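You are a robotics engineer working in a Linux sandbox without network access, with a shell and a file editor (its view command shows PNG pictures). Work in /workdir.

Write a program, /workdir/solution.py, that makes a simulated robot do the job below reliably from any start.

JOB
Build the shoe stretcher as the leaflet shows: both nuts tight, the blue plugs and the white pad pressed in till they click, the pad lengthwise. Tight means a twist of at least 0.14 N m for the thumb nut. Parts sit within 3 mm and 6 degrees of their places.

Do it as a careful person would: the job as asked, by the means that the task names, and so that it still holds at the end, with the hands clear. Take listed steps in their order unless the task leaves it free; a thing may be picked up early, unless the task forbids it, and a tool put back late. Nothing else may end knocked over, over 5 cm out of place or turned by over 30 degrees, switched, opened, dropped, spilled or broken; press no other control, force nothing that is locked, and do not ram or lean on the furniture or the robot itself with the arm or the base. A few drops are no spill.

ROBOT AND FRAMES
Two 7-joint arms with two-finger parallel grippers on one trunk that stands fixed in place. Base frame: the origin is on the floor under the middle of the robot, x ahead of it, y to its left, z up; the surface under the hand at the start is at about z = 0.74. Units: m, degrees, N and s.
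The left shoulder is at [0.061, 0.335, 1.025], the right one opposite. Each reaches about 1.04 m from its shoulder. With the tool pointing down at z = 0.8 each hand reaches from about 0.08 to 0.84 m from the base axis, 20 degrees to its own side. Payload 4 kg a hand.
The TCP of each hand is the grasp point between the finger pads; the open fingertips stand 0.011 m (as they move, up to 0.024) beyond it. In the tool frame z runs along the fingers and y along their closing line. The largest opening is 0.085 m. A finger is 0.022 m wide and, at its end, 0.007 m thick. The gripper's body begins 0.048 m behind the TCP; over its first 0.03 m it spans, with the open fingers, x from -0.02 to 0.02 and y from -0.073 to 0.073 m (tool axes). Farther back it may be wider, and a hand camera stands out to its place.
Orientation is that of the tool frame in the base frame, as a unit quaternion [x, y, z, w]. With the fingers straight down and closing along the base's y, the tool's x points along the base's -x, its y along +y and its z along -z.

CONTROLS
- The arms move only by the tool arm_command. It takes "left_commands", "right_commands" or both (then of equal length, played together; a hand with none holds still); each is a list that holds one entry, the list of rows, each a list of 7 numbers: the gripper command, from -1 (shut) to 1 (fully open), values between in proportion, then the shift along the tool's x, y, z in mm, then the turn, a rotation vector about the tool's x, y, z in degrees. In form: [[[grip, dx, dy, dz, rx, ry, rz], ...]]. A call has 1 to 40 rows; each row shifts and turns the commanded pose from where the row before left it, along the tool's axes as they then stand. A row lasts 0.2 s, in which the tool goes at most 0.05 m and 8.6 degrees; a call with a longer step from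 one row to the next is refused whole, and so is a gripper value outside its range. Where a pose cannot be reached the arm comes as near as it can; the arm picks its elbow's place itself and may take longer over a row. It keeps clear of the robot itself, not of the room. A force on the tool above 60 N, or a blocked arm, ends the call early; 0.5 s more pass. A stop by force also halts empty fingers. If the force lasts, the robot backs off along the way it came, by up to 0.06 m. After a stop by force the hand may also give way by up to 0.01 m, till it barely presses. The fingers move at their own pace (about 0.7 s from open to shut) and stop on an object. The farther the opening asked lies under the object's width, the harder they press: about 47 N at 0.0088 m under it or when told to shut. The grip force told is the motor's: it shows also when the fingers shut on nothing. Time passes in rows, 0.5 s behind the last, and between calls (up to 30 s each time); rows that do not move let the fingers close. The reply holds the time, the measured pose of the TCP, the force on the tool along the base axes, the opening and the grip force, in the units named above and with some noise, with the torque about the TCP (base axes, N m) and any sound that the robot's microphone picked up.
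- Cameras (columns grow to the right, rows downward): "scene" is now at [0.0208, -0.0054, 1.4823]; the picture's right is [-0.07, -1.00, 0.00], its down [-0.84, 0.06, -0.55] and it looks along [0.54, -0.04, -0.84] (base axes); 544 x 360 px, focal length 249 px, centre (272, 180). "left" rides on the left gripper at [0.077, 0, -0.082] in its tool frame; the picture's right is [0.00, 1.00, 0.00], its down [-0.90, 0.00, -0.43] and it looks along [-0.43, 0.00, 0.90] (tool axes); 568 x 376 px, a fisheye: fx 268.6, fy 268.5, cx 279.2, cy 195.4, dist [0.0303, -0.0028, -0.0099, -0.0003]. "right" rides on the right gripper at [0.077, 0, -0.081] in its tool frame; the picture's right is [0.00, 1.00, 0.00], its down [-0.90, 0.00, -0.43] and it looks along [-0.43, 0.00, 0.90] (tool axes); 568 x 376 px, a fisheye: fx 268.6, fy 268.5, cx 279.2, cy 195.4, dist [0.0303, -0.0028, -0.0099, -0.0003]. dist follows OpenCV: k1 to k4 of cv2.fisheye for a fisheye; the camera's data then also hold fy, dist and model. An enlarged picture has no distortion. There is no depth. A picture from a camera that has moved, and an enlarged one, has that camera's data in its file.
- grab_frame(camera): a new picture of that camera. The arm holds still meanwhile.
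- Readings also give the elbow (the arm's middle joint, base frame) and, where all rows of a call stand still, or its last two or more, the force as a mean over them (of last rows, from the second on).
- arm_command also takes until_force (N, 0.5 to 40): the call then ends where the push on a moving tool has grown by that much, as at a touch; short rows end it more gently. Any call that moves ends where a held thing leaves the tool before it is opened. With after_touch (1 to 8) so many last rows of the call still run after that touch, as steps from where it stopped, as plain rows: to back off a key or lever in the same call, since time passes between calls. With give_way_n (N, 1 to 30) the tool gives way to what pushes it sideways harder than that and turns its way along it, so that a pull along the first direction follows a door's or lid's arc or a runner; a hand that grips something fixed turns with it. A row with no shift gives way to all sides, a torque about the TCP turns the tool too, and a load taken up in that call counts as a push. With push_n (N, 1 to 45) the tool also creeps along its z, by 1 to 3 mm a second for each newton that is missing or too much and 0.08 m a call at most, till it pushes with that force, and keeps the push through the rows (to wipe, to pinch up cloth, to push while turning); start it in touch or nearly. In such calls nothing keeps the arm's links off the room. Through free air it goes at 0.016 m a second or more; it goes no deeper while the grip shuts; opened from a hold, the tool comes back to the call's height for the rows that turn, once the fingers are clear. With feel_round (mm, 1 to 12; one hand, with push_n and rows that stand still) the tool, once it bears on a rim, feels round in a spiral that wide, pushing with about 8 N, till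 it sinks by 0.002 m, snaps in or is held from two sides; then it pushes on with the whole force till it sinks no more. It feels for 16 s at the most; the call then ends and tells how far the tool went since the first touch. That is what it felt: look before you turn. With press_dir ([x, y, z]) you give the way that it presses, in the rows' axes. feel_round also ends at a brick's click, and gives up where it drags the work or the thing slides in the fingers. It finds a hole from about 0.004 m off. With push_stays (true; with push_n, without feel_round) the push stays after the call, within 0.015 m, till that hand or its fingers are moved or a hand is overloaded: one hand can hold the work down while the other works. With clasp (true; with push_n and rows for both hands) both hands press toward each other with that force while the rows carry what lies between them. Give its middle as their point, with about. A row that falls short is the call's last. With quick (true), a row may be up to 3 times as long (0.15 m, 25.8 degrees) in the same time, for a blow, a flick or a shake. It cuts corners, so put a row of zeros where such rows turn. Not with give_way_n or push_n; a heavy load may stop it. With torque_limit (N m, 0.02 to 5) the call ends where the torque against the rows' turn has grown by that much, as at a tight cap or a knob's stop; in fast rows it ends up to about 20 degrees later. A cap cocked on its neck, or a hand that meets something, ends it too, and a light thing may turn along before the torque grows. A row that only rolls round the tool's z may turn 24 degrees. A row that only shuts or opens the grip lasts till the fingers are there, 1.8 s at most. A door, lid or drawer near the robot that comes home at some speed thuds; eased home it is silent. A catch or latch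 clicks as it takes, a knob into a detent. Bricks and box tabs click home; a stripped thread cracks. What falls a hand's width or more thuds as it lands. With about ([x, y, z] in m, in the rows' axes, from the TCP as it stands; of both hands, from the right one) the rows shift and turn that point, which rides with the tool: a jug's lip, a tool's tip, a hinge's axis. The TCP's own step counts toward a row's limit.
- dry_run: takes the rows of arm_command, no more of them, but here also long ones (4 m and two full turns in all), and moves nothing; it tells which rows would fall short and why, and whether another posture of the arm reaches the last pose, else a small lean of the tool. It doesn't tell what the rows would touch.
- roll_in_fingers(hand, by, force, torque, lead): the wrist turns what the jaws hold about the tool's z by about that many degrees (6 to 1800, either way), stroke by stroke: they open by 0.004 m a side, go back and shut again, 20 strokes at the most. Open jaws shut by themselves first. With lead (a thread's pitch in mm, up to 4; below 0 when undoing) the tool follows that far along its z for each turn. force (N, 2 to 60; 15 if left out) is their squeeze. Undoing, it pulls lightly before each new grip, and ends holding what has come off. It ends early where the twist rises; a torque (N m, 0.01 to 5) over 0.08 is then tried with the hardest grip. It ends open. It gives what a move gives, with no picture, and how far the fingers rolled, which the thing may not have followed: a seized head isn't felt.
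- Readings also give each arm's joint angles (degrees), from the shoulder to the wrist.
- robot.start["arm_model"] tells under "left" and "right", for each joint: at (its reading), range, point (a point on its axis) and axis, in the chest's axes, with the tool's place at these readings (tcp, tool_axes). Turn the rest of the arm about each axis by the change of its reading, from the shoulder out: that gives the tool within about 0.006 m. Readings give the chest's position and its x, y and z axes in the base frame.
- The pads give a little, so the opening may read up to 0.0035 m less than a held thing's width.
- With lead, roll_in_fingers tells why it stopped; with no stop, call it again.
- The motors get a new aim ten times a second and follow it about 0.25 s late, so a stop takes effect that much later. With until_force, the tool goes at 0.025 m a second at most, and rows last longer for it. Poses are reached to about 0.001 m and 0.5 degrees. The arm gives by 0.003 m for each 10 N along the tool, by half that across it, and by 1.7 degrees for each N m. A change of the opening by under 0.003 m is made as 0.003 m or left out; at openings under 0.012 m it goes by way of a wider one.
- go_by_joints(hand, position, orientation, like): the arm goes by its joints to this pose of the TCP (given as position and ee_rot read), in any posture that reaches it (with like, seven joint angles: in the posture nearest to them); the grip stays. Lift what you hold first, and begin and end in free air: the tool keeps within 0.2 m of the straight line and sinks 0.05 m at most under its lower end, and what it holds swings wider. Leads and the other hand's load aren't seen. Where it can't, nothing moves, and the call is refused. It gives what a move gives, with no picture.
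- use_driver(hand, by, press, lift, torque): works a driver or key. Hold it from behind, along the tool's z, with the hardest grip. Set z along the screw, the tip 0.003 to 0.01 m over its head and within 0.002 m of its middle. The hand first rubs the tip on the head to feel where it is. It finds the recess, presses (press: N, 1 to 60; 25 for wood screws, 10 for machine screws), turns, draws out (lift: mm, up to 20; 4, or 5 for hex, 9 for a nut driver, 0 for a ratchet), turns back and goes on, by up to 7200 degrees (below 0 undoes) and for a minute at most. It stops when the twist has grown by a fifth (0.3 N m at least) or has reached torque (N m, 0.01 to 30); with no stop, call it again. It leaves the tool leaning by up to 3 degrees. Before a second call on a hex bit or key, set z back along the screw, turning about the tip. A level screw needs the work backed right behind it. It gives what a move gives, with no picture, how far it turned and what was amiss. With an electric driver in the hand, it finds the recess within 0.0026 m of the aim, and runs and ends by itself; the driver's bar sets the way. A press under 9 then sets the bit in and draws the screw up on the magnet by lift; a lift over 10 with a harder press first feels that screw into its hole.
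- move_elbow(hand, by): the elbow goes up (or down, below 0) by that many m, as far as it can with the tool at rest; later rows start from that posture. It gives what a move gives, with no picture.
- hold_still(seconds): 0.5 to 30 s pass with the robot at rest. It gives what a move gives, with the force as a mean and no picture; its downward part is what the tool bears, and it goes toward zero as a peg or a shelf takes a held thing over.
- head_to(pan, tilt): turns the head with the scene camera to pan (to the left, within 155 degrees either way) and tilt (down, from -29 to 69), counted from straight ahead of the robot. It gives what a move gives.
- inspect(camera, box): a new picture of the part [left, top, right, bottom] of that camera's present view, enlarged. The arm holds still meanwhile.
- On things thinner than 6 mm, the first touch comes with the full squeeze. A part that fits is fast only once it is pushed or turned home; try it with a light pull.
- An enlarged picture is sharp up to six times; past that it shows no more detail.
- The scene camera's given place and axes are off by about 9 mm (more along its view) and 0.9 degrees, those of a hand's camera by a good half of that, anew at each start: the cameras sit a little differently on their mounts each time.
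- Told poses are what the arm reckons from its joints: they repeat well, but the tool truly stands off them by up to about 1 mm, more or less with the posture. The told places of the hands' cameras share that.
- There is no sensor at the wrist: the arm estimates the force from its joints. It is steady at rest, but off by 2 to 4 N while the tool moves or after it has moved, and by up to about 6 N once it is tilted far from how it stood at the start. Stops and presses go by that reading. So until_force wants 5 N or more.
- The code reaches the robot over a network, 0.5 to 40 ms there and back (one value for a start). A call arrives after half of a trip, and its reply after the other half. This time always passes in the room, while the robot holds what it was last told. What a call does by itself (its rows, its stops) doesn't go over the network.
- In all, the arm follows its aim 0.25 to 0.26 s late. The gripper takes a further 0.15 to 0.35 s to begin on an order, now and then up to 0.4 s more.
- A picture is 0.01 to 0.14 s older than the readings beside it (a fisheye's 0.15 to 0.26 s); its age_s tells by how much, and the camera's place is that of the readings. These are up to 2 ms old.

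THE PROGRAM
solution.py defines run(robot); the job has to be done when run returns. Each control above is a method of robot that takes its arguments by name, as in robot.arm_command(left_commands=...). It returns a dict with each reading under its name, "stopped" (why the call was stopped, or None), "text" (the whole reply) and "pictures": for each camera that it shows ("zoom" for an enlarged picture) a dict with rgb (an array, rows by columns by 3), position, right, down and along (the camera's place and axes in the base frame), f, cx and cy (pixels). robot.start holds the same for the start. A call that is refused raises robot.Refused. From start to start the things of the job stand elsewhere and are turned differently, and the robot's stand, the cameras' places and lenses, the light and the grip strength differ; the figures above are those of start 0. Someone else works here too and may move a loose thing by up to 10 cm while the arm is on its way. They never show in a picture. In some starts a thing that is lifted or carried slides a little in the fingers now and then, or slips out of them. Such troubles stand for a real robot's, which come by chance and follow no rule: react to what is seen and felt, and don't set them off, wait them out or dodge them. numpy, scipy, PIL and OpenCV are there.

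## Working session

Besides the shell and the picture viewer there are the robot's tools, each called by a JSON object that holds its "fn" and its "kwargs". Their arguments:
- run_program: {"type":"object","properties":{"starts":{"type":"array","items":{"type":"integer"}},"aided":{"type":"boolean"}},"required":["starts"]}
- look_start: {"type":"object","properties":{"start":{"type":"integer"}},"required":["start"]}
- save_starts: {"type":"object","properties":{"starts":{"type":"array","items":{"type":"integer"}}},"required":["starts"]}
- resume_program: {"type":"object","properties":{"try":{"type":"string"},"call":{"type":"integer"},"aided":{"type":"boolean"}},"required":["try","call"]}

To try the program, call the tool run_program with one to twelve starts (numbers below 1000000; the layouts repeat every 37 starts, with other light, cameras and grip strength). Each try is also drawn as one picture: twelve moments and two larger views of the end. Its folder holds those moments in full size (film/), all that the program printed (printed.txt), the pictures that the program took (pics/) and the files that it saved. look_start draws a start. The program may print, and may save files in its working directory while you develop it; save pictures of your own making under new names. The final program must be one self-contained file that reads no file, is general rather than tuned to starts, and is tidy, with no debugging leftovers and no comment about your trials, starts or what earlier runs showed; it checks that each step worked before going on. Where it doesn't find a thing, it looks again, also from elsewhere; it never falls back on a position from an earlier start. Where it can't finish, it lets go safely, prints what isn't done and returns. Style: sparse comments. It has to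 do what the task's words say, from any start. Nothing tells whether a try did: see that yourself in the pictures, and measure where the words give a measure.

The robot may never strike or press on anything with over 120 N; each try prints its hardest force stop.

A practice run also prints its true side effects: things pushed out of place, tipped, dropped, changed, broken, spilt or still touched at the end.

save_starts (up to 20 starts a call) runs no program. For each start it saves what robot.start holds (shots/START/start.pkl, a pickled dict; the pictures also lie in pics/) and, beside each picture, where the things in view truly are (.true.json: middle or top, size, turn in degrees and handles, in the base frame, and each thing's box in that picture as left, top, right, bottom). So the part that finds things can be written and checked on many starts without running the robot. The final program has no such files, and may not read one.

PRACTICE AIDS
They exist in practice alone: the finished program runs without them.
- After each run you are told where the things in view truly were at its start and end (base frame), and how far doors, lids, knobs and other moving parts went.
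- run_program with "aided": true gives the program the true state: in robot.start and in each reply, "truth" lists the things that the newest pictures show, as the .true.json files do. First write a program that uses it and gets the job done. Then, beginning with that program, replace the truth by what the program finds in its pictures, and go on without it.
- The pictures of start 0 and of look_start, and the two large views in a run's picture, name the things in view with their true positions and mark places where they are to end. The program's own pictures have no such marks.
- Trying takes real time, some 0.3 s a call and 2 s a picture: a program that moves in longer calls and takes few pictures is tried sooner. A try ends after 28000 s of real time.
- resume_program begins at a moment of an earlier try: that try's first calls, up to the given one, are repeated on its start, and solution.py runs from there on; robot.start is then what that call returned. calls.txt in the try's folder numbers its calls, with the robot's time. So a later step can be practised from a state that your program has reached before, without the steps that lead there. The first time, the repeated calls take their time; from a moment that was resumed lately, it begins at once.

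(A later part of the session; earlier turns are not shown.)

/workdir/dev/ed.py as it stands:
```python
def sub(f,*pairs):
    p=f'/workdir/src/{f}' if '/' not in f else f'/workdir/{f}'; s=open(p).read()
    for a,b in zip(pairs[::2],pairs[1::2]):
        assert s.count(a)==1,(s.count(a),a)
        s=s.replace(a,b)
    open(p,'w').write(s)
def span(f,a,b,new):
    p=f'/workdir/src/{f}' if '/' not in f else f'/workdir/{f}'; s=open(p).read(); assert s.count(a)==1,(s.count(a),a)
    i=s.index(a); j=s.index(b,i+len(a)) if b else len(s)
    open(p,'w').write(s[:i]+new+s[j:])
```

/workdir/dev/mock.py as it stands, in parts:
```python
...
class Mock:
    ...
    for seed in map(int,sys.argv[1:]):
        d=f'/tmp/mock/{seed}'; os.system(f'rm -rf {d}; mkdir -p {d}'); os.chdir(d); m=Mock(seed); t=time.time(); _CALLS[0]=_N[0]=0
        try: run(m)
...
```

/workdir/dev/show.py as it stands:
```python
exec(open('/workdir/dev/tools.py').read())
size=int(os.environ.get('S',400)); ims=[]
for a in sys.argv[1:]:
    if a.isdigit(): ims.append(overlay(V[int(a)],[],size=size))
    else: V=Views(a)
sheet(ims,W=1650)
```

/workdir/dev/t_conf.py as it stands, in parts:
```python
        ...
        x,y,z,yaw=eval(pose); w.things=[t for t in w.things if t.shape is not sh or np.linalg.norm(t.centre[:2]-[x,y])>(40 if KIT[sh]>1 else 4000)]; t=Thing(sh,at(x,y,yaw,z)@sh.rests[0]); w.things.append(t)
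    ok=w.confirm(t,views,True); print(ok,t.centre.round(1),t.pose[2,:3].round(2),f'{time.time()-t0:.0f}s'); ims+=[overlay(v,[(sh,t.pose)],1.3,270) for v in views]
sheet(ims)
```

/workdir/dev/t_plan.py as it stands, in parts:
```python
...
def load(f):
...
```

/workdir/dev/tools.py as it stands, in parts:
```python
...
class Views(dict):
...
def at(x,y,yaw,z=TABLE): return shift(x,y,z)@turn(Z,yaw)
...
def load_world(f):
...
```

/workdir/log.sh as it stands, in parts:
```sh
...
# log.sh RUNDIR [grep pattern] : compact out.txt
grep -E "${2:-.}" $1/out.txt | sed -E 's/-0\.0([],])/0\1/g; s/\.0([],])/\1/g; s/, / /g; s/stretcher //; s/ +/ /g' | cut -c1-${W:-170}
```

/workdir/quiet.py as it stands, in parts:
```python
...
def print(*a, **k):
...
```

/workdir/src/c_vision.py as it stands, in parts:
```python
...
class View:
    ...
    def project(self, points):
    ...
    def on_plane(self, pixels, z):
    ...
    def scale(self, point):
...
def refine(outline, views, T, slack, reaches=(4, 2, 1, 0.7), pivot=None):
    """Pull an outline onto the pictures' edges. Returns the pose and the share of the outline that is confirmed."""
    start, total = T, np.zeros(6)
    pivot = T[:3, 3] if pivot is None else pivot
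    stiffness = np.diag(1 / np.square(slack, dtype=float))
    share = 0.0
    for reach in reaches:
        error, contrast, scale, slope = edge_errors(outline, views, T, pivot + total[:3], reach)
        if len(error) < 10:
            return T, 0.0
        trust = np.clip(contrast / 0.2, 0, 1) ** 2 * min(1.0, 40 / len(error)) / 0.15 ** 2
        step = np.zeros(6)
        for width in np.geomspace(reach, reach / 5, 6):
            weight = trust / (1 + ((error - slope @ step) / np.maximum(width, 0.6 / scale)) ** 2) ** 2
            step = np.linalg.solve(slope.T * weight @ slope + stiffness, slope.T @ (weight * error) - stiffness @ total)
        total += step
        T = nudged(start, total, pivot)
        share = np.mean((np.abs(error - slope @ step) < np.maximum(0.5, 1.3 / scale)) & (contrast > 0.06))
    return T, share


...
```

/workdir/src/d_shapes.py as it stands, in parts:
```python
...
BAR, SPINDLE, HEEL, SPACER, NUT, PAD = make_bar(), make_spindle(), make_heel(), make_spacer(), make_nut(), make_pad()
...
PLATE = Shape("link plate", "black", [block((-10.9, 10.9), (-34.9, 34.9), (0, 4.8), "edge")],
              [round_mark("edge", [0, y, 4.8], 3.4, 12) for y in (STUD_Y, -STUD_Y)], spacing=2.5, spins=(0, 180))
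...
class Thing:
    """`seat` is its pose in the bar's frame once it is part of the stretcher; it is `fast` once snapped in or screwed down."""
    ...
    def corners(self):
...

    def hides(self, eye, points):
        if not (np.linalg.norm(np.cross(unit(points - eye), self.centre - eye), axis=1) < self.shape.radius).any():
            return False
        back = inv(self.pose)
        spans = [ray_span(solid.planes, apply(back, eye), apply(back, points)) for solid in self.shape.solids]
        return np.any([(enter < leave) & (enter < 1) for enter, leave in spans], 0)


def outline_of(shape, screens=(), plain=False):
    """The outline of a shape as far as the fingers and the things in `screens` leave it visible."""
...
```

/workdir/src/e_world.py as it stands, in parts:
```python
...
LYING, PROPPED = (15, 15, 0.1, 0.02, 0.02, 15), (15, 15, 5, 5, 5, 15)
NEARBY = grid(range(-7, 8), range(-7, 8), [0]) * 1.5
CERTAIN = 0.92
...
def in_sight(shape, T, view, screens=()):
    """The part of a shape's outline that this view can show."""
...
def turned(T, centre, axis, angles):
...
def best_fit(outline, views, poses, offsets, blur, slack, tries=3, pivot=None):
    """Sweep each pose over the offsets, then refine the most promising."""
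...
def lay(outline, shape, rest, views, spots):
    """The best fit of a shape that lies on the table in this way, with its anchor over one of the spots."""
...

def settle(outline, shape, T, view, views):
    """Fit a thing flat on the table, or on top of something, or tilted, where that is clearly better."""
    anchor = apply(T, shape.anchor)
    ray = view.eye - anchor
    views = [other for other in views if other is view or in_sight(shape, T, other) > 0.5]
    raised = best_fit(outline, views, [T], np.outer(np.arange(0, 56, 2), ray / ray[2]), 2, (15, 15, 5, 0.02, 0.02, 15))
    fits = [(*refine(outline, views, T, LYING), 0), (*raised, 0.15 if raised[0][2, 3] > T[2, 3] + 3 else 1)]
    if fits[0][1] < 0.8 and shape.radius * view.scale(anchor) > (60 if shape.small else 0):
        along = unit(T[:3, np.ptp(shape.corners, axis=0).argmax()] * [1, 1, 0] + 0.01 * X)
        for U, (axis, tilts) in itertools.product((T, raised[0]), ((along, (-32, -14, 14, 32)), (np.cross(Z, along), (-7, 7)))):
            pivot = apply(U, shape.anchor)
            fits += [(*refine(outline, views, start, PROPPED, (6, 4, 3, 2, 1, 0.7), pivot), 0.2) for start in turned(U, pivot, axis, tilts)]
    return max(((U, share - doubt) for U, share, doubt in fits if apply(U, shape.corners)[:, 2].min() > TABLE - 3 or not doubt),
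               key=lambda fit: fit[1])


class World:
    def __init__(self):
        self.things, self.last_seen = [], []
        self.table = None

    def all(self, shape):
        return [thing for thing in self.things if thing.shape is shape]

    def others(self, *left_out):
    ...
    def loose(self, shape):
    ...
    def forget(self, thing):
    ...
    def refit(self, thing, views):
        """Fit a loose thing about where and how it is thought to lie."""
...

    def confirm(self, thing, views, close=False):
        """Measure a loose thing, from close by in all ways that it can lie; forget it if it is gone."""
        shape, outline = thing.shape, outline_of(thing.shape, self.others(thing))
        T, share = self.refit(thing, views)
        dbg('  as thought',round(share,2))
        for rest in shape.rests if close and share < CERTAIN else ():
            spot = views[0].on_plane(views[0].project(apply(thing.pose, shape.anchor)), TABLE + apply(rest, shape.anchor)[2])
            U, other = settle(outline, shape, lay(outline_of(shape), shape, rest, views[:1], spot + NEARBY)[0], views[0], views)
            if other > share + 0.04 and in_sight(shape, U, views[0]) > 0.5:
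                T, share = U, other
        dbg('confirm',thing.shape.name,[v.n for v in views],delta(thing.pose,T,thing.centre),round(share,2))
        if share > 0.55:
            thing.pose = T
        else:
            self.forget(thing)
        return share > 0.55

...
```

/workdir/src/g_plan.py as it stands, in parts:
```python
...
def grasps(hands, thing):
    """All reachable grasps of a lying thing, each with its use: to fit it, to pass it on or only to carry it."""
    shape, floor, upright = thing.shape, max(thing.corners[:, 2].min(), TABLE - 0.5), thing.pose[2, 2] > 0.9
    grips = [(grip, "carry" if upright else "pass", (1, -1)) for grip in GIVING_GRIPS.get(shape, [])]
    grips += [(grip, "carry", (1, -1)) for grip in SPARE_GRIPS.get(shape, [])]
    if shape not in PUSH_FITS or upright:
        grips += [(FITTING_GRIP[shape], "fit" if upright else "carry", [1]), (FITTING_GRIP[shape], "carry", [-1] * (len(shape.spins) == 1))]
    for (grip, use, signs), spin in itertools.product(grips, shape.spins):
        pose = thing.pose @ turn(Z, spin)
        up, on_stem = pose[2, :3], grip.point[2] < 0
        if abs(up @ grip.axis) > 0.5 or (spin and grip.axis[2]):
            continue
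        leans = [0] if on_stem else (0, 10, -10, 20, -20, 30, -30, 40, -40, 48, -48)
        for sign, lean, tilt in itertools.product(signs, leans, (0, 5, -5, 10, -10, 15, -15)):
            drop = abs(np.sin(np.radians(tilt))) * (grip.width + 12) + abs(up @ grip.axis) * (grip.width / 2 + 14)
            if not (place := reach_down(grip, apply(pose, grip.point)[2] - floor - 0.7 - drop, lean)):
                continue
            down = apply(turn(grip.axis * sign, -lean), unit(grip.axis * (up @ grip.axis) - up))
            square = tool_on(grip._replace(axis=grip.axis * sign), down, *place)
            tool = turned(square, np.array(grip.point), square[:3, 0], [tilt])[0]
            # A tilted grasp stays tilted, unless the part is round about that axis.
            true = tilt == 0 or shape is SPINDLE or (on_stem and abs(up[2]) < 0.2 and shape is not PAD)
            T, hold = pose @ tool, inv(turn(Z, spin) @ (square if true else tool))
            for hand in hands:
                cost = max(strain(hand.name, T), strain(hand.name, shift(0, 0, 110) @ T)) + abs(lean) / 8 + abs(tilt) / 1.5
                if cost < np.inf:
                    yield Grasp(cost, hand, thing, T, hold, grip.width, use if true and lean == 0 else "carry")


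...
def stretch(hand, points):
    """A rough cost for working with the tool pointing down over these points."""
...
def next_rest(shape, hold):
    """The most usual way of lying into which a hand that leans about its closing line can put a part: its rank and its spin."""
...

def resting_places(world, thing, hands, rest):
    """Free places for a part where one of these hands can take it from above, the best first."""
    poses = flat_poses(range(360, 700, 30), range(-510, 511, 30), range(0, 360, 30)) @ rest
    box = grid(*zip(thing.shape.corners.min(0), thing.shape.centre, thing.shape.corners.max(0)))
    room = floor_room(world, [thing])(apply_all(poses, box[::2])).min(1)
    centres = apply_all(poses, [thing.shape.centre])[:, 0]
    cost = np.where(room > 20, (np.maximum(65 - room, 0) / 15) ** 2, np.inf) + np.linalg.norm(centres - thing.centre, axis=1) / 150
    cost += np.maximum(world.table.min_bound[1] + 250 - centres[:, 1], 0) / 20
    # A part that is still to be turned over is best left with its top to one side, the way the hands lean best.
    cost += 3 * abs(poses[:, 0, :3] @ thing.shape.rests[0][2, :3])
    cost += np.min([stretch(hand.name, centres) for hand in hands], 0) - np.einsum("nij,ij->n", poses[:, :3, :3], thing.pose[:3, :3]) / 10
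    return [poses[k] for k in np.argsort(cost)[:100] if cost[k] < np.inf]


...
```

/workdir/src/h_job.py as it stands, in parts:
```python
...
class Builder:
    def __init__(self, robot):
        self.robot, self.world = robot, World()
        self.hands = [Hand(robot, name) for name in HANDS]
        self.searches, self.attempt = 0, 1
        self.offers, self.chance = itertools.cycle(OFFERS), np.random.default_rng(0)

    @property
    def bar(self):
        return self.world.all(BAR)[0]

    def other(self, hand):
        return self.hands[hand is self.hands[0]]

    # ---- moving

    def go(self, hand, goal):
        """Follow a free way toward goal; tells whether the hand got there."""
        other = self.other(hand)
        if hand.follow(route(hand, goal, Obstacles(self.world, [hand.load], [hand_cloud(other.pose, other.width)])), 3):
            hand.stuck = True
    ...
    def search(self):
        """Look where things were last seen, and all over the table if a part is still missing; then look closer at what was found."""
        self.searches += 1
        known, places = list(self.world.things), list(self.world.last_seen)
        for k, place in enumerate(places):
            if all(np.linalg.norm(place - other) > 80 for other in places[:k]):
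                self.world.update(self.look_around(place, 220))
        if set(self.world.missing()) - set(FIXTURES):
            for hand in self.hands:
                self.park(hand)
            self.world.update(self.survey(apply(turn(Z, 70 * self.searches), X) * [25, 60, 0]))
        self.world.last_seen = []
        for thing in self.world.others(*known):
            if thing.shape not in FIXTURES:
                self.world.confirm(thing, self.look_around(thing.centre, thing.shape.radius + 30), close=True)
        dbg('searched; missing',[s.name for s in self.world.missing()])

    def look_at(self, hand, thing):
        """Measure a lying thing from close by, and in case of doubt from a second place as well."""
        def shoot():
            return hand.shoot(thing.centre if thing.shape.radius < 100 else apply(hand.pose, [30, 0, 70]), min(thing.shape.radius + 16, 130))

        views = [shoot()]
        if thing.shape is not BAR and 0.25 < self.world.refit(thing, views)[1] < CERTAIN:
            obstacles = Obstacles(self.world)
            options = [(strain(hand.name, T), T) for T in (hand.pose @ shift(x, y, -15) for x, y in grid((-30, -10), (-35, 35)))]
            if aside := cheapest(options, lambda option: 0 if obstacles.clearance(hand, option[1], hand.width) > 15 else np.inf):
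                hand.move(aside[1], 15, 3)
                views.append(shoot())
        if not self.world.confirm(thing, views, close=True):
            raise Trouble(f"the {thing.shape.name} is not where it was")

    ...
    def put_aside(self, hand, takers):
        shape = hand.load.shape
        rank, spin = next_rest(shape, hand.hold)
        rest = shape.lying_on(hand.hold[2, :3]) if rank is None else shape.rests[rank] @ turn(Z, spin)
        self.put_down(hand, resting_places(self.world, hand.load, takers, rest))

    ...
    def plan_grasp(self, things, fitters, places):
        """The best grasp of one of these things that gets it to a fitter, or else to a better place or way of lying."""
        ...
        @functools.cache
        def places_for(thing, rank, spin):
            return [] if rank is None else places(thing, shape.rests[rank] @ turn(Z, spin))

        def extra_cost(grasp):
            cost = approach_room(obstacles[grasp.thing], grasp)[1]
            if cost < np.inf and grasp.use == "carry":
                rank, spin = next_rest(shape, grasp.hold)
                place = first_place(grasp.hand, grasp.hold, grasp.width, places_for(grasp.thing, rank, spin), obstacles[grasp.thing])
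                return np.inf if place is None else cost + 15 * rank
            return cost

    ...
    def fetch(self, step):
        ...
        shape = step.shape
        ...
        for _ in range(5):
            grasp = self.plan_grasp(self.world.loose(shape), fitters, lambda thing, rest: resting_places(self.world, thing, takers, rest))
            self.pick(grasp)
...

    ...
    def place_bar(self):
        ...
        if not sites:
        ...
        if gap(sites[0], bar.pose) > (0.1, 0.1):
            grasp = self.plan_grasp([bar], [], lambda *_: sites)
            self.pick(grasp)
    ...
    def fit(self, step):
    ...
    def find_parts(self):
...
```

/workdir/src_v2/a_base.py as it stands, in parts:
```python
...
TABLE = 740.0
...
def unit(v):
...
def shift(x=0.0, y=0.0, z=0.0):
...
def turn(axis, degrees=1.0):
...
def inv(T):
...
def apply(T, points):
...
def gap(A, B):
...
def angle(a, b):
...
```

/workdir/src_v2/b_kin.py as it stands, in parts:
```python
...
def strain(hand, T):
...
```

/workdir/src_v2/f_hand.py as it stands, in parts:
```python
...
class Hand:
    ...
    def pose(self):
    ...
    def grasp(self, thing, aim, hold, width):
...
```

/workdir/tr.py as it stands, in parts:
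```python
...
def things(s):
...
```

```bash
cd /workdir && cat > /tmp/e.py <<'E'
exec(open('/workdir/dev/ed.py').read())
span('e_world.py','''def settle(outline''','''class World''','''def settle(outline, shape, T, view, views, height=0.0):
    """Fit a thing seen at this height flat on the table, or on top of something, or tilted, where that is clearly better."""
    anchor = apply(T, shape.anchor)
    ray = (view.eye - anchor) / (view.eye - anchor)[2]
    views = [other for other in views if other is view or in_sight(shape, T, other) > 0.5]
    low, high = (shift(*ray * (z - height)) @ T for z in (0, 56))
    raised = best_fit(outline, views, [high], np.outer(np.arange(-56, 0, 2), ray), 2, (15, 15, 5, 0.02, 0.02, 15))
    fits = [(*refine(outline, views, low, LYING), 0), (*raised, 0.15 if raised[0][2, 3] > low[2, 3] + 3 else 1)]
    if fits[0][1] < 0.8 and shape.radius * view.scale(anchor) > (60 if shape.small else 0):
        along = unit(T[:3, np.ptp(shape.corners, axis=0).argmax()] * [1, 1, 0] + 0.01 * X)
        for U, (axis, tilts) in itertools.product((T, raised[0]), ((along, (-35, -14, 14, 35)), (np.cross(Z, along), (-7, 7)))):
            pivot = apply(U, shape.anchor)
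            fits += [(*refine(outline, views, start, PROPPED, (6, 4, 3, 2, 1, 0.7), pivot), 0.2) for start in turned(U, pivot, axis, tilts)]
    return max(((U, share - doubt) for U, share, doubt in fits if apply(U, shape.corners)[:, 2].min() > TABLE - 3 or not doubt),
               key=lambda fit: fit[1])


''')
sub('e_world.py','''            spot = views[0].on_plane(views[0].project(apply(thing.pose, shape.anchor)), TABLE + apply(rest, shape.anchor)[2])
            U, other = settle(outline, shape, lay(outline_of(shape), shape, rest, views[:1], spot + NEARBY)[0], views[0], views)
''','''            rest = shift(0, 0, height) @ rest
            spot = view.on_plane(view.project(apply(thing.pose, shape.anchor)), TABLE + apply(rest, shape.anchor)[2])
            U, other = settle(outline, shape, lay(outline_of(shape), shape, rest, [view], spot + NEARBY)[0], view, views, height)
''','''in_sight(shape, U, views[0]) > 0.5''','''in_sight(shape, U, view) > 0.5''',
'''        shape, outline = thing.shape, outline_of(thing.shape, self.others(thing))
''','''        shape, view, outline = thing.shape, views[0], outline_of(thing.shape, self.others(thing))
        height = 0 if shape is SPINDLE else max(thing.corners[:, 2].min() - TABLE, 0)
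''')
E
python3 /tmp/e.py; python3 dev/t_conf.py 042_start3 6 PLATE 631,327,748,0 48 042_start6 t282 PLATE 460,20,780,90 71 042_start6 t282 PLATE 460,20,780,90 71,57 042_start6 t282 PLATE 460,20,780,90 74; for s in 11 13 12; do echo "-- $s"; grep -E "TROUBLE|^pick|survey;" /tmp/mock/$s/out.txt | sed -E 's/\[[^]]*,[^]]*\]//' | tail -26 | head -12 | cut -c1-90; done
```

```text
     as thought 0.75;   confirm link plate [48] [-0.92  3.51 -7.97  0.    0.   -0.88] 0.93;True [630.1 330.5 742.4] [-0.  0.  1.] 0s
     as thought 0.47;   confirm link plate [71] [ 2.56 -2.5   2.04 27.49 -0.35 -0.71] 0.79;True [462.6  17.5 784.4] [ 0.46 -0.    0.89] 0s
     as thought 0.44;   confirm link plate [71, 57] [ 1.32 -4.3  -1.47 25.88 -0.36 -0.77] 0.61;True [461.3  15.7 780.9] [ 0.44 -0.    0.9 ] 1s
     as thought 0.58;   confirm link plate [74] [ 0.99 -8.18 -2.35 37.89  1.85 -1.73] 0.75;True [461.   11.8 780.1] [0.61 0.04 0.79] 0s
-- 11
pick right stretcher spindle [616.03 -50.2  760.02] lean 0.0 fit 14  None
pick left heel block [706.14  24.95 769.07] lean 40.0 carry 14  None
pick left heel block [659.99 300.12 763.08] lean 0.0 fit 14  None
pick right left toe half [ 759.42 -232.59  759.01] lean 0.0 pass 14  None
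pick left left toe half [630.07 329.93 757.06] lean 0.0 fit 14  None
pick left right toe half [ 557.46 -231.32  760.58] lean 13.0 pass 14  None
!! TROUBLE 1 there is no place for the right toe half 152
!! TROUBLE 2 there is no place for the right toe half 155
!! TROUBLE 3 there is no place for the right toe half 158
!! TROUBLE 4 there is no place for the right toe half 161
!! TROUBLE 5 there is no place for the right toe half 164
!! TROUBLE 6 there is no place for the right toe half 165
-- 13
!! TROUBLE 7 the fingers missed the thumb nut 466
pick left thumb nut [788.5  275.45 746.  ] lean 5.0 carry 14  None
!! TROUBLE 8 the fingers missed the thumb nut 483
pick left thumb nut [791.98 275.45 746.  ] lean 10.0 carry 14  None
!! TROUBLE 9 the fingers missed the thumb nut 500
pick left thumb nut [796.32 272.96 746.  ] lean 10.0 carry 14  None
!! TROUBLE 10 the fingers missed the thumb nut 517
pick left thumb nut [800.57 275.42 745.99] lean 10.0 carry 14  None
!! TROUBLE 11 the fingers missed the thumb nut 534
pick left thumb nut [805.51 275.39 745.99] lean 10.0 carry 14  None
!! TROUBLE 12 the fingers missed the thumb nut 551
pick left thumb nut [810.43 275.22 746.  ] lean 10.0 carry 14  None
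-- 12
pick left stretcher spindle [666.02  -0.1  760.01] lean 0.0 fit 14  None
pick left heel block [865.96 505.96 769.09] lean 30.0 carry 14  None
pick left heel block [660.   389.81 769.09] lean 40.0 carry 14  None
pick left heel block [660.   389.96 763.07] lean 0.0 fit 14  None
pick right left toe half [ 627.57 -256.37  760.17] lean 0.0 pass 14  None
pick left left toe half [600.01 239.95 757.06] lean 0.0 fit 14  None
!! TROUBLE 1 the right toe half lies otherwise than thought 150
!! TROUBLE 2 the right toe half is not where it was 156
!! TROUBLE 3 the right toe half is not where it was 170
!! TROUBLE 4 the right toe half was not found 200
!! TROUBLE 5 the right toe half was not found 208
!! TROUBLE 6 the right toe half was not found 236
```

View /workdir/v/a.png

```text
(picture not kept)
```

```bash
cd /workdir; cat > /tmp/p.py <<'E'
exec(open('/workdir/dev/t_plan.py').read())
b=load('runs/042_start6/ck_t282.pkl'); w=b.world; V=Views('runs/042_start6')
t=w.loose(PLATE)[0]; t.pose=at(460,20,90,780); w.confirm(t,[V[71],V[57]],True)
try:
    g=b.plan_grasp([t],b.hands,lambda th,r:resting_places(w,th,b.hands,r)); print(g.cost,g.width,g.use,g.pose[:3,2])
except Trouble as e: print(e)
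b=load('/tmp/mock/11/ck_t152.pkl'); w=b.world
for h in b.hands:
    if h.load:
        print(h.name,h.hold.round(2),h.width,next_rest(h.load.shape,h.hold))
        P=resting_places(w,h.load,b.hands,h.load.shape.rests[0]); print(len(P),np.unique(np.array([p[:2,3].round(-1) for p in P]),axis=0)[::6].tolist(),[round(strain(h.name,p@inv(h.hold))) if strain(h.name,p@inv(h.hold))<99 else 99 for p in P[::5]])
E
python3 /tmp/p.py; grep -B12 -m1 "TROUBLE 1 there" /tmp/mock/11/out.txt | cut -c1-150; grep -B8 -m1 "missed the thumb" /tmp/mock/13/out.txt | cut -c1-150; grep -B3 -A14 -m1 "TROUBLE 1 the right toe" /tmp/mock/12/out.txt | grep -v travel | cut -c1-150; sed -n '8,27p' dev/mock.py | cut -c1-200
```

```text
12.0 70 carry [ 0. -0. -1.]
right [[-1.    0.    0.   58.  ]
 [ 0.    1.    0.    3.5 ]
 [ 0.    0.   -1.   33.81]
 [ 0.    0.    0.    1.  ]] 39.024466334247336 (0, 0)
100 [[390.0, 300.0], [530.0, 360.0], [540.0, 400.0], [560.0, 390.0], [570.0, 430.0], [590.0, 360.0], [600.0, 390.0], [600.0, 480.0], [630.0, 300.0], [630.0, 430.0], [650.0, 300.0], [660.0, 420.0], [690.0, 290.0], [700.0, 390.0], [730.0, 360.0]] [99, 99, 99, 99, 99, 99, 99, 99, 99, 99, 99, 99, 99, 99, 99, 99, 99, 99, 99, 99]
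== checkpoint 3 call 136 241s
   travel left [-0.0, -0.0, -0.0, 0.0, 0.0, -0.0] [ 45.  58. -12.  55.  22.  60.  35.] [ 45.  58. -12.  55.  22.  60.  35.]
  as thought 1.0
confirm right toe half [32] [-0.1, 0.5, -0.2, 0.0, 0.0, 0.1] 1.0
pick left right toe half [ 557.46 -231.32  760.58] lean 13.0 pass 14 [-0.0, -0.0, -0.0, -0.0, 0.0, -0.0] None
  grasp 34.0 34.3 30.0
   travel left [-0.0, -0.0, 0.0, 0.0, 0.0, 0.0] [-16.  69. -16.  66. -37.  88.  46.] [-16.  69. -16.  66. -37.  88.  46.]
hold right toe half 33 kept [0.2, -0.0, -0.0, 0.0, 0.1, 0.0] 0.82 slid [0.3, -0.0, -0.1, 0.0, 0.4, 0.1] 0.82
   travel right [-0.0, 0.0, 0.0, -0.0, -0.0, 0.0] [ 26.  43. -14.  76.  -4.  40. 126.] [ 26.  43. -14.  76.  -4.  40. 126.]
pass 34 [0.1, -0.2, -0.3, 0.2, 0.1, 0.1] 0.98 [-0.4 -0.8 -0.4] [ 0.2  0.4 -0.9]
  grasp 39.0 39 30.0
both 39.024466334247336 34.009435992566296 [0. 0. 0.] [-0.0, 0.0, -0.0, -0.0, 0.0, -0.0]
!! TROUBLE 1 there is no place for the right toe half 152
tight True ['']
== checkpoint 8 call 356 111s
   travel right [-0.0, 0.0, -0.0, 0.0, 0.0, -0.0] [-26.  28. -19.  89.  10.  64.   5.] [-26.  28. -19.  89.  10.  64.   5.]
   travel left [-0.0, 0.0, 0.0, 0.0, 0.0, 0.0] [ -0.  63. -11.  44.  10.  69.  98.] [ -0.  63. -11.  44.  10.  69.  98.]
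  as thought 0.79
confirm thumb nut [78, 79] [0.0, -0.0, -0.0, 0.0, -0.0, 0.0] 0.79
pick left thumb nut [764.93 279.29 745.99] lean 5.0 carry 14 [-0.0, 0.0, -0.0, 0.0, -0.0, 0.0] None
  grasp 18.0 14 30.0
!! TROUBLE 1 the fingers missed the thumb nut 364
  as thought 0.14
confirm right toe half [34, 35] [7.3, -6.3, -47.9, 12.7, -20.1, -177.5] 0.59
!! TROUBLE 1 the right toe half lies otherwise than thought 150
searched; missing []
  as thought 0.29
confirm right toe half [36, 37] [3.7, 5.5, 1.1, -12.8, 20.1, 178.3] 0.49
!! TROUBLE 2 the right toe half is not where it was 156
  as thought 0.87
confirm pressure plug [38, 39] [-0.5, 0.8, -0.2, -0.0, 0.0, -13.6] 0.87
  as thought 0.6
confirm right toe half [40, 41] [0.9, -0.1, 0.0, 0.0, 0.0, -0.0] 0.6
searched; missing []
def layout(seed):
    rng=np.random.default_rng(seed); th=[]
    def put(shape,x,y,yaw,z=0):
        T=turn(Z,yaw)@shape.rests[rng.integers(len(shape.rests)) if os.environ.get('TUMBLE') and shape is not SPINDLE else 0]; c=apply(T,shape.centre); return Thing(shape,shift(x-c[0],y-c[1],TABLE+z)@
    def free(t,m): return not th or cKDTree(np.concatenate([o.cloud[:,:2] for o in th])).query(t.cloud[::5,:2])[0].min()>m
    def scatter(shape,xr,yr,yaw,m=14):
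        for _ in range(500):
            t=put(shape,rng.uniform(*xr),rng.uniform(*yr),rng.uniform(*yaw))
            if free(t,m) and t.corners[:,0].min()>near+25 and min(np.linalg.norm((t.centre-shoulder(h))[:2]) for h in HANDS)<870: th.append(t); return
        raise RuntimeError(shape.name)
    near=rng.choice([220,220,270,320])
    th.append(put(LEAFLET,rng.uniform(880,1020)+near-220,rng.uniform(-150,200),rng.uniform(-15,15)))
    s=put(SPINDLE,396+near,rng.choice([-50,0,50,100,150]),-90); th+=[s,Thing(REST,s.pose@shift(0,0,-20))]
    y0=s.centre[1]; th.append(put(RACK,near+405,y0-470,0)); th.append(put(CRADLE,near+465,y0+240,90))
    scatter(BAR,(335,620) if rng.random()<.85 else (700,800),(-170,130),(0,360))
    for t in (LEFT_TOE,RIGHT_TOE): scatter(t,(490,820),(-370,-120),(-130,-50))
    scatter(HEEL,(440,890),(-140,560),(0,360)); scatter(PLATE,(560,870),(140,460),(-35,35))
    for t in (NUT,NUT,SPACER,SPACER): scatter(t,(340,920),(-60,650),(0,360))
    for t in (PAD,PLUG,PLUG,PLUG): scatter(t,(300,900),(-620,0),(0,360),8)
    return th,near
```

```bash
cd /workdir && cat > /tmp/e.py <<'E'
exec(open('/workdir/dev/ed.py').read())
sub('g_plan.py','''def resting_places(world, thing, hands, rest):
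    """Free places for a part where one of these hands can take it from above, the best first."""''','''def resting_places(world, thing, carrier, takers, rest):
    """Free places to which the carrier can bring a part for one of the takers, the best first."""''',
'''    cost += np.min([stretch(hand.name, centres) for hand in hands], 0) - np.einsum("nij,ij->n", poses[:, :3, :3], thing.pose[:3, :3]) / 10
''','''    cost += np.min([stretch(hand.name, centres) for hand in takers], 0).clip(0, 30) + stretch(carrier.name, centres) / 4
    cost -= np.einsum("nij,ij->n", poses[:, :3, :3], thing.pose[:3, :3]) / 10
''','''strain(hand.name, shift(0, 0, 110) @ T)) + abs(lean) / 8 + abs(tilt) / 1.5
''','''strain(hand.name, shift(0, 0, 110) @ T)) + abs(lean) / 8 + abs(tilt) / 1.5 + 5 * (on_stem and not true)
''')
sub('h_job.py','resting_places(self.world, hand.load, takers, rest)','resting_places(self.world, hand.load, hand, takers, rest)',
'''        def places_for(thing, rank, spin):
            return [] if rank is None else places(thing, shape.rests[rank] @ turn(Z, spin))''','''        def places_for(thing, hand, rank, spin):
            return [] if rank is None else places(thing, hand, rest=shape.rests[rank] @ turn(Z, spin))''',
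'places_for(grasp.thing, rank, spin)','places_for(grasp.thing, grasp.hand, rank, spin)',
'lambda thing, rest: resting_places(self.world, thing, takers, rest))','functools.partial(resting_places, self.world, takers=takers))',
'lambda *_: sites','lambda *_, rest: sites')
E
python3 /tmp/e.py; ./build.sh dev/rec.py; cat > dev/t_lost.py <<'E'
"""t_lost.py SEED SHAPE N: drop a part in random rests in the mock and search for it"""
import sys; A=sys.argv[1:]; sys.argv=sys.argv[:1]
exec(open('/workdir/dev/mock.py').read())
seed=int(A[0]); d=f'/tmp/mock/l{seed}'; os.system(f'rm -rf {d}; mkdir -p {d}'); os.chdir(d); rng=np.random.default_rng(seed)
m=Mock(seed); b=Builder(m); b.find_parts(); w=b.world
for name in A[1].split(','):
  sh=globals()[name]; true=next(t for t in m.things if t.shape is sh)
  for k in range(int(A[2])):
    w.things=[Thing(t.shape,t.pose) for t in m.things]; mine=w.things[m.things.index(true)]; r=k%len(sh.rests)
    P=resting_places(w,mine,b.hands[1],b.hands,sh.rests[r]); T=P[rng.integers(len(P))]; true.pose=turned(T,apply(T,sh.centre),Z,[rng.uniform(-15,15)])[0]
    mine.pose=shift(*rng.normal(0,20,2))@true.pose; w.forget(mine); t0=time.time(); p0=m.pics; b.search()
    f=min(w.all(sh),key=lambda t:np.linalg.norm(t.centre-true.centre),default=None); last=[l for l in open('out.txt') if l.startswith('confirm')][-1:]
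    print(name,r,f and ((f.centre-true.centre).round(1),round(angle(f.pose[2,:3],true.pose[2,:3])),round(gap(f.pose,true.pose)[1])),last and last[0].split()[-1],m.pics-p0,f'{time.time()-t0:.0f}s',flush=True)
E
timeout 560 python3 dev/t_lost.py 1 RIGHT_TOE 14 > /tmp/a.txt 2>&1 & timeout 560 python3 dev/t_lost.py 2 LEFT_TOE 14 > /tmp/b.txt 2>&1; wait; cat /tmp/a.txt /tmp/b.txt | cut -c1-150
```

```text
2039 solution.py
RIGHT_TOE 0 (array([ 0., -0.,  0.]), 0, 0) 1.0 4 8s
RIGHT_TOE 1 (array([0.1, 0. , 0.1]), 0, 0) 1.0 4 7s
RIGHT_TOE 2 (array([ 0. , -0. ,  0.1]), 0, 0) 1.0 4 8s
RIGHT_TOE 3 (array([-0. ,  0.1,  0.1]), 0, 0) 1.0 4 6s
RIGHT_TOE 4 (array([0.1, 0. , 0.1]), 0, 0) 1.0 4 8s
RIGHT_TOE 5 (array([ 0. , -0. ,  0.1]), 0, 0) 1.0 4 7s
RIGHT_TOE 6 (array([-0. ,  0.1,  0.1]), 0, 0) 1.0 4 7s
RIGHT_TOE 0 (array([-0.,  0.,  0.]), 0, 0) 1.0 4 7s
RIGHT_TOE 1 (array([-0. ,  0. ,  0.1]), 0, 0) 1.0 4 7s
RIGHT_TOE 2 (array([-0. ,  0. ,  0.1]), 0, 0) 1.0 4 9s
RIGHT_TOE 3 (array([0.1, 0.1, 0.1]), 0, 0) 1.0 4 7s
RIGHT_TOE 4 (array([ 0. , -0. ,  0.1]), 0, 0) 1.0 4 7s
RIGHT_TOE 5 (array([0. , 0. , 0.1]), 0, 0) 1.0 4 7s
RIGHT_TOE 6 (array([-0.1, -0. ,  0.1]), 0, 0) 1.0 4 7s
LEFT_TOE 0 (array([-0.,  0.,  0.]), 0, 0) 1.0 4 7s
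LEFT_TOE 1 (array([ 0.1, -0. ,  0.1]), 0, 0) 1.0 4 6s
LEFT_TOE 2 (array([-0. ,  0. ,  0.1]), 0, 0) 1.0 4 8s
LEFT_TOE 3 (array([ 0.1, -0. ,  0.1]), 0, 0) 1.0 4 6s
LEFT_TOE 4 (array([0. , 0.1, 0.1]), 0, 0) 1.0 4 7s
LEFT_TOE 5 (array([ 0.2, -0. ,  0.1]), 0, 0) 1.0 4 6s
LEFT_TOE 6 (array([ 0. , -0. ,  0.1]), 0, 0) 1.0 4 7s
LEFT_TOE 0 (array([ 0., -0.,  0.]), 0, 0) 1.0 4 8s
LEFT_TOE 1 (array([0. , 0. , 0.1]), 0, 0) 1.0 4 8s
LEFT_TOE 2 (array([-0. ,  0.1,  0.1]), 0, 0) 1.0 4 8s
LEFT_TOE 3 (array([ 0.1, -0. ,  0.1]), 0, 0) 1.0 4 7s
LEFT_TOE 4 (array([ 0. , -0. ,  0.1]), 0, 0) 1.0 4 6s
LEFT_TOE 5 (array([0. , 0. , 0.1]), 0, 0) 1.0 4 6s
LEFT_TOE 6 (array([ 0.2, -0.1,  0.1]), 0, 0) 1.0 4 7s
```

```bash
cd /workdir; cat > dev/t_pair.py <<'E'
exec(open('/workdir/dev/tools.py').read())
for run in sys.argv[1:]:
    V=Views(run); w=load_world(run+'/ck_survey.pkl'); ns=[n for n in V.meta if V.meta[n]['radius']==220]; out=[]
    for a,b in zip(ns[::2],ns[1::2]):
        vs=V[a],V[b]; D=[]
        for t in w.things:
            if t.shape.radius<100 and all(in_sight(t.shape,t.pose,v)>.8 for v in vs):
                F=[w.refit(t,[v]) for v in vs]
                if min(f[1] for f in F)>.85: D.append(apply(F[0][0],t.shape.centre)-apply(F[1][0],t.shape.centre))
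        if D: out.append(f"{vs[0].m['hand'][0]}{vs[1].m['hand'][0]}{gap(vs[0].tool,vs[1].tool)[1]:.0f}:{np.linalg.norm(np.median(D,0)):.1f}")
    print(run,*out)
E
python3 dev/t_pair.py runs/042_start*
```

```text
runs/042_start11 ll1:0.6 ll0:0.8 rr1:0.7
runs/042_start13 rr15:0.3
runs/042_start17
runs/042_start2 ll62:1.7 rr30:0.1 rr0:0.3 ll15:0.3 ll1:0.3
runs/042_start3 ll60:1.2 ll0:0.2 ll0:0.8 ll0:0.6 ll0:0.5
runs/042_start5 ll60:0.8 ll0:3.1 rr0:2.1
runs/042_start6 ll0:0.1 ll0:0.2 ll30:0.8 rr30:0.6 rr0:0.3 rr30:0.4 rr30:0.9 ll0:0.8
runs/042_start7 rr0:0.8
```

```bash
cd /workdir && cat > /tmp/e.py <<'E'
exec(open('/workdir/dev/ed.py').read())
sub('c_vision.py','''    share = 0.0
    for reach in reaches:''','''    share, tolerance = 0.0, max(0.5, np.linalg.norm(views[0].eye - pivot) / 300 * (len(views) > 1))
    for reach in reaches:''','np.maximum(0.5, 1.3 / scale)','np.maximum(tolerance, 1.3 / scale)')
sub('d_shapes.py','''    def hides(self, eye, points):''','''    @property
    def height(self):
        """How far it lies above the table; the spindle's rest does not count."""
        return 0.0 if self.shape is SPINDLE else max(self.corners[:, 2].min() - TABLE, 0)

    def hides(self, eye, points):''')
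sub('e_world.py','''        height = 0 if shape is SPINDLE else max(thing.corners[:, 2].min() - TABLE, 0)
''','','shift(0, 0, height) @ rest','shift(0, 0, thing.height) @ rest','view, views, height)\n','view, views, thing.height)\n',
'''    def confirm(self, thing, views, close=False):''','''    def confirm(self, thing, views, close=False, least=0.55):''',
'''        if share > 0.55:
            thing.pose = T''','''        if share > least:
            thing.pose = T''','''        return share > 0.55''','''        return share > least''')
sub('h_job.py','thing.shape.radius + 30), close=True)','thing.shape.radius + 30), close=True, least=0.35)',
'''if thing.shape is not BAR and 0.25 < self.world.refit(thing, views)[1] < CERTAIN:''','''if thing.height > 3 or (thing.shape is not BAR and 0.25 < self.world.refit(thing, views)[1] < CERTAIN):''',
'''if not self.world.confirm(thing, views, close=True):''','''if not self.world.confirm(thing, views, close=True, least=0.5):''')
E
python3 /tmp/e.py; ./build.sh dev/rec.py; for r in 17 5 7; do echo "-- $r"; done; W=200 ./log.sh runs/042_start17 | grep -B7 -A8 "TROUBLE 1 the bar" | cut -c1-150;  W=200 ./log.sh runs/042_start5 | grep -B6 -A1 "astride" | cut -c1-150; W=200 ./log.sh runs/042_start7 | grep -B7 -A14 "missed the pres" | cut -c1-170
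```

```text
2043 solution.py
-- 17
-- 5
-- 7
confirm left toe half 34 [0.6 -0.3 0 0 0 -0.1] 0.99
pick right left toe half [ 704.13 -234.58 757.08] lean 0.0 fit 14 [0.5 -0.5 -0.5 0 0.3 0.1] None
 grasp 38.8 39 49.3
 travel right [0 0.1 0.4 0.2 -0.1 0] [47. 38. 10. 88. -7. 54. 65.] [ 32. 39. -15. 87. 12. 55. 49.]
hold left toe half 35 kept [-0.1 0 0 0 0 0] 0.98 slid [0 0 -0.1 0.1 -0.1 0] 0.98
work 36 [0.8 -0.9 0 0 0 -3.5] 0.46
find_work 37 [25.9 -110.8 0 0 0 8.8] 0.28
!! TROUBLE 1 the bar is not where it was 116
 travel right [-0.5 -0.4 -0.1 0 0.2 0.2] [ 33. 43. 18. 97. -18. 44. 53.] [ 13. 43. -15. 96. 15. 43. 25.]
hold left toe half 38 kept [0 0 0 0 0 0] 1.0 slid [0 0 -0.1 0 -0.1 0] 1.0
 travel right [0.5 0.9 -1 -0.3 0.1 -0.1] [ 98. 28. 40. 88. -4. 49. -34.] [ 59. 26. -20. 88. 34. 55. -63.]
 travel right [0.1 -0.3 0 0 -0.2 0] [ 89. 46. 55. 64. -12. 79. -75.] [ 51. 41. -28. 62. 42. 88. -109.]
find_work 39 [-1.6 -0.1 0 0 0 -0.2] 0.83
 as thought 0.95
confirm thumb nut 39 [-2.4 4.2 0 0 0 0.1] 0.95
 as thought 1.0
roll 1.6 the twist at the wrist rose to the torque asked for ['fingers rolled: 733.0' 'strokes: 7']
work 82 [-1.8 1 0 0 0 -0.3] 0.91
height 82 [0 -0.1 0.1 0 0 0] 0.99 2.0 0.98
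 travel right [0.1 -0.1 0.2 0 -0.2 0.1] [ 9. 33. 4. 118. -54. 38. -53.] [ -7. 34. -18. 117. -38. 30. -68.]
work 83 [0.2 0.1 0 0 0 0] 0.92
steady [-0.4 -0.5 8.3] [-0. -0. 0.] [ 1.8 -0.3 3.2] STOP
!! TROUBLE 2 the fingers did not get astride the 399
 travel right [-0.1 -0.4 -1.1 0 0.2 -0.1] [-10. 27. 5. 90. -3. 64. 16.] [-26. 28. -19. 89. 10. 64. 5.]
== checkpoint 11 call 381 1690s
 travel left [-0.1 -0.3 -0.2 -0.2 0.2 0.1] [-5. 27. 14. 90. -7. 64. 20.] [-26. 28. -19. 89. 10. 64. 5.]
 travel right [0.6 -0.8 0 -0.2 -0.3 -0.3] [ 27. 27. 25. 127. -22. 29. 45.] [ -8. 27. -21. 126. 20. 29. 2.]
 as thought 1.0
confirm pressure plug 81 [1.1 1.3 -0.1 0 0 0.6] 1.0
pick right pressure plug [ 399.69 -276.1 748.01] lean 0.0 pass 14 [0.7 -0.1 -0.7 0 0.1 0] None
 grasp 15.5 5 46.8
!! TROUBLE 1 the fingers missed the pressure plug 387
 travel right [-0.4 -0.1 -0.4 0.2 -0.1 0] [ 12. 30. 40. 91. -21. 67. 32.] [-26. 28. -19. 89. 10. 64. 5.]
 travel left [-1.9 0.1 -3.7 0.4 0 -0.2] [ 84. 38. 14. 63. 9. 62. -46.] [ 55. 44. -48. 62. 55. 76. -70.]
 travel left [0.7 0 -0.2 -0.1 0.1 -0.2] [ 83. 38. 14. 63. 9. 61. -46.] [ 55. 44. -48. 62. 55. 76. -70.]
 travel left [-47.9 -19.9 0.7 0 0.5 -12.2] [ 89. 45. 43. 57. -12. 70. -46.] [ 56. 47. -32. 49. 47. 84. -81.]
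 travel left [1.1 -0.8 0.9 0.3 0 -0.4] [ 43. 27. 40. 91. -18. 69. 13.] [ 2. 25. -21. 90. 10. 66. -13.]
 >> untwist left True
 travel left [2.6 18 -2.1 0.3 1.3 -0.1] [ 61. 44. -13. 52. 32. 78. -74.] [ 56. 47. -32. 49. 47. 84. -81.]
!! TROUBLE 2 the left arm fell short 397
 travel left [-0.8 0.3 -2.3 -0.3 0.1 -0.2] [ 3. 26. -19. 90. 8. 66. -23.] [ 2. 25. -21. 90. 10. 66. -25.]
 >> untwist left True
 travel left [-1.1 0.8 -1 -0.1 0.1 0] [-24. 28. -16. 89. 8. 64. 7.] [-26. 28. -19. 89. 10. 64. 5.]
find_work 85 [-1.7 -1.4 0 0 0 -1.7] 0.73
 as thought 0.88
confirm instep pad 84 [-3.5 0.9 0 0 0 -1.4] 0.88
```

```bash
cd /workdir && grep -h "^steady" runs/042_start*/out.txt | cut -c1-70 | tr -s ' ' | tr '\n' ';'; grep -h "^work" runs/042_start*/out.txt | awk '{print $NF}' | sort -n | head -24 | tr '\n' ' '; S=400 python3 dev/show.py runs/042_start17 36 37 12 13 runs/042_start5 83 runs/042_start7 81 84 runs/042_start17 14
```

```text
steady [ 0.2 -0.2 -0.5] [ 0.3 0.1 -0.1] [-2.2 -0.3 -1.5] ;steady [0.3 0. 0.3] [ 0.1 -0. -0. ] [-0.1 1. 2.9] ;steady [-0.3 0.1 0.7] [-0. -0.1 0.3] [-0.9 0.7 -2.8] ;steady [ 0.1 -0. 0. ] [-0. -0. 0.2] [1.5 0.6 0.6] ;steady [-0.4 -0.2 0.6] [0.2 0. 0.1] [-1.6 0.5 1.4] ;steady [-0.6 -0.4 -0.3] [ 0.1 -0.1 0. ] [-1.4 -0.2 1.1] ;steady [ 0.3 0.7 -0.4] [ 0.1 -0.2 -0.1] [-1.4 -0.2 1.7] ;steady [-0.8 0.4 -0. ] [-0. -0. -0.2] [-0.8 -1. 0.9] ;steady [0.4 0.2 7.8] [-0.4 0. 0.3] [2.4 0.2 2.7] STOP;steady [-0.4 -0.5 8.3] [-0. -0. 0.] [ 1.8 -0.3 3.2] STOP;steady [-0.5 0.9 0.4] [ 0.1 0.1 -0.2] [ 2.4 2.4 -0.2] ;steady [0.2 0.5 7.4] [-0.2 0.2 0. ] [-0.6 -0.9 4. ] STOP;steady [-0. 0.7 0.1] [-0.2 -0.1 0.1] [ 1.1 -0.9 1.2] ;steady [ 0.5 -0. -0.6] [ 0.2 -0.1 -0. ] [-1.7 0.1 -1.5] ;0.46 0.69 0.75 0.75 0.75 0.76 0.77 0.77 0.78 0.78 0.79 0.79 0.79 0.79 0.79 0.79 0.8 0.81 0.81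 0.81 0.81 0.81 0.81 0.81 
```

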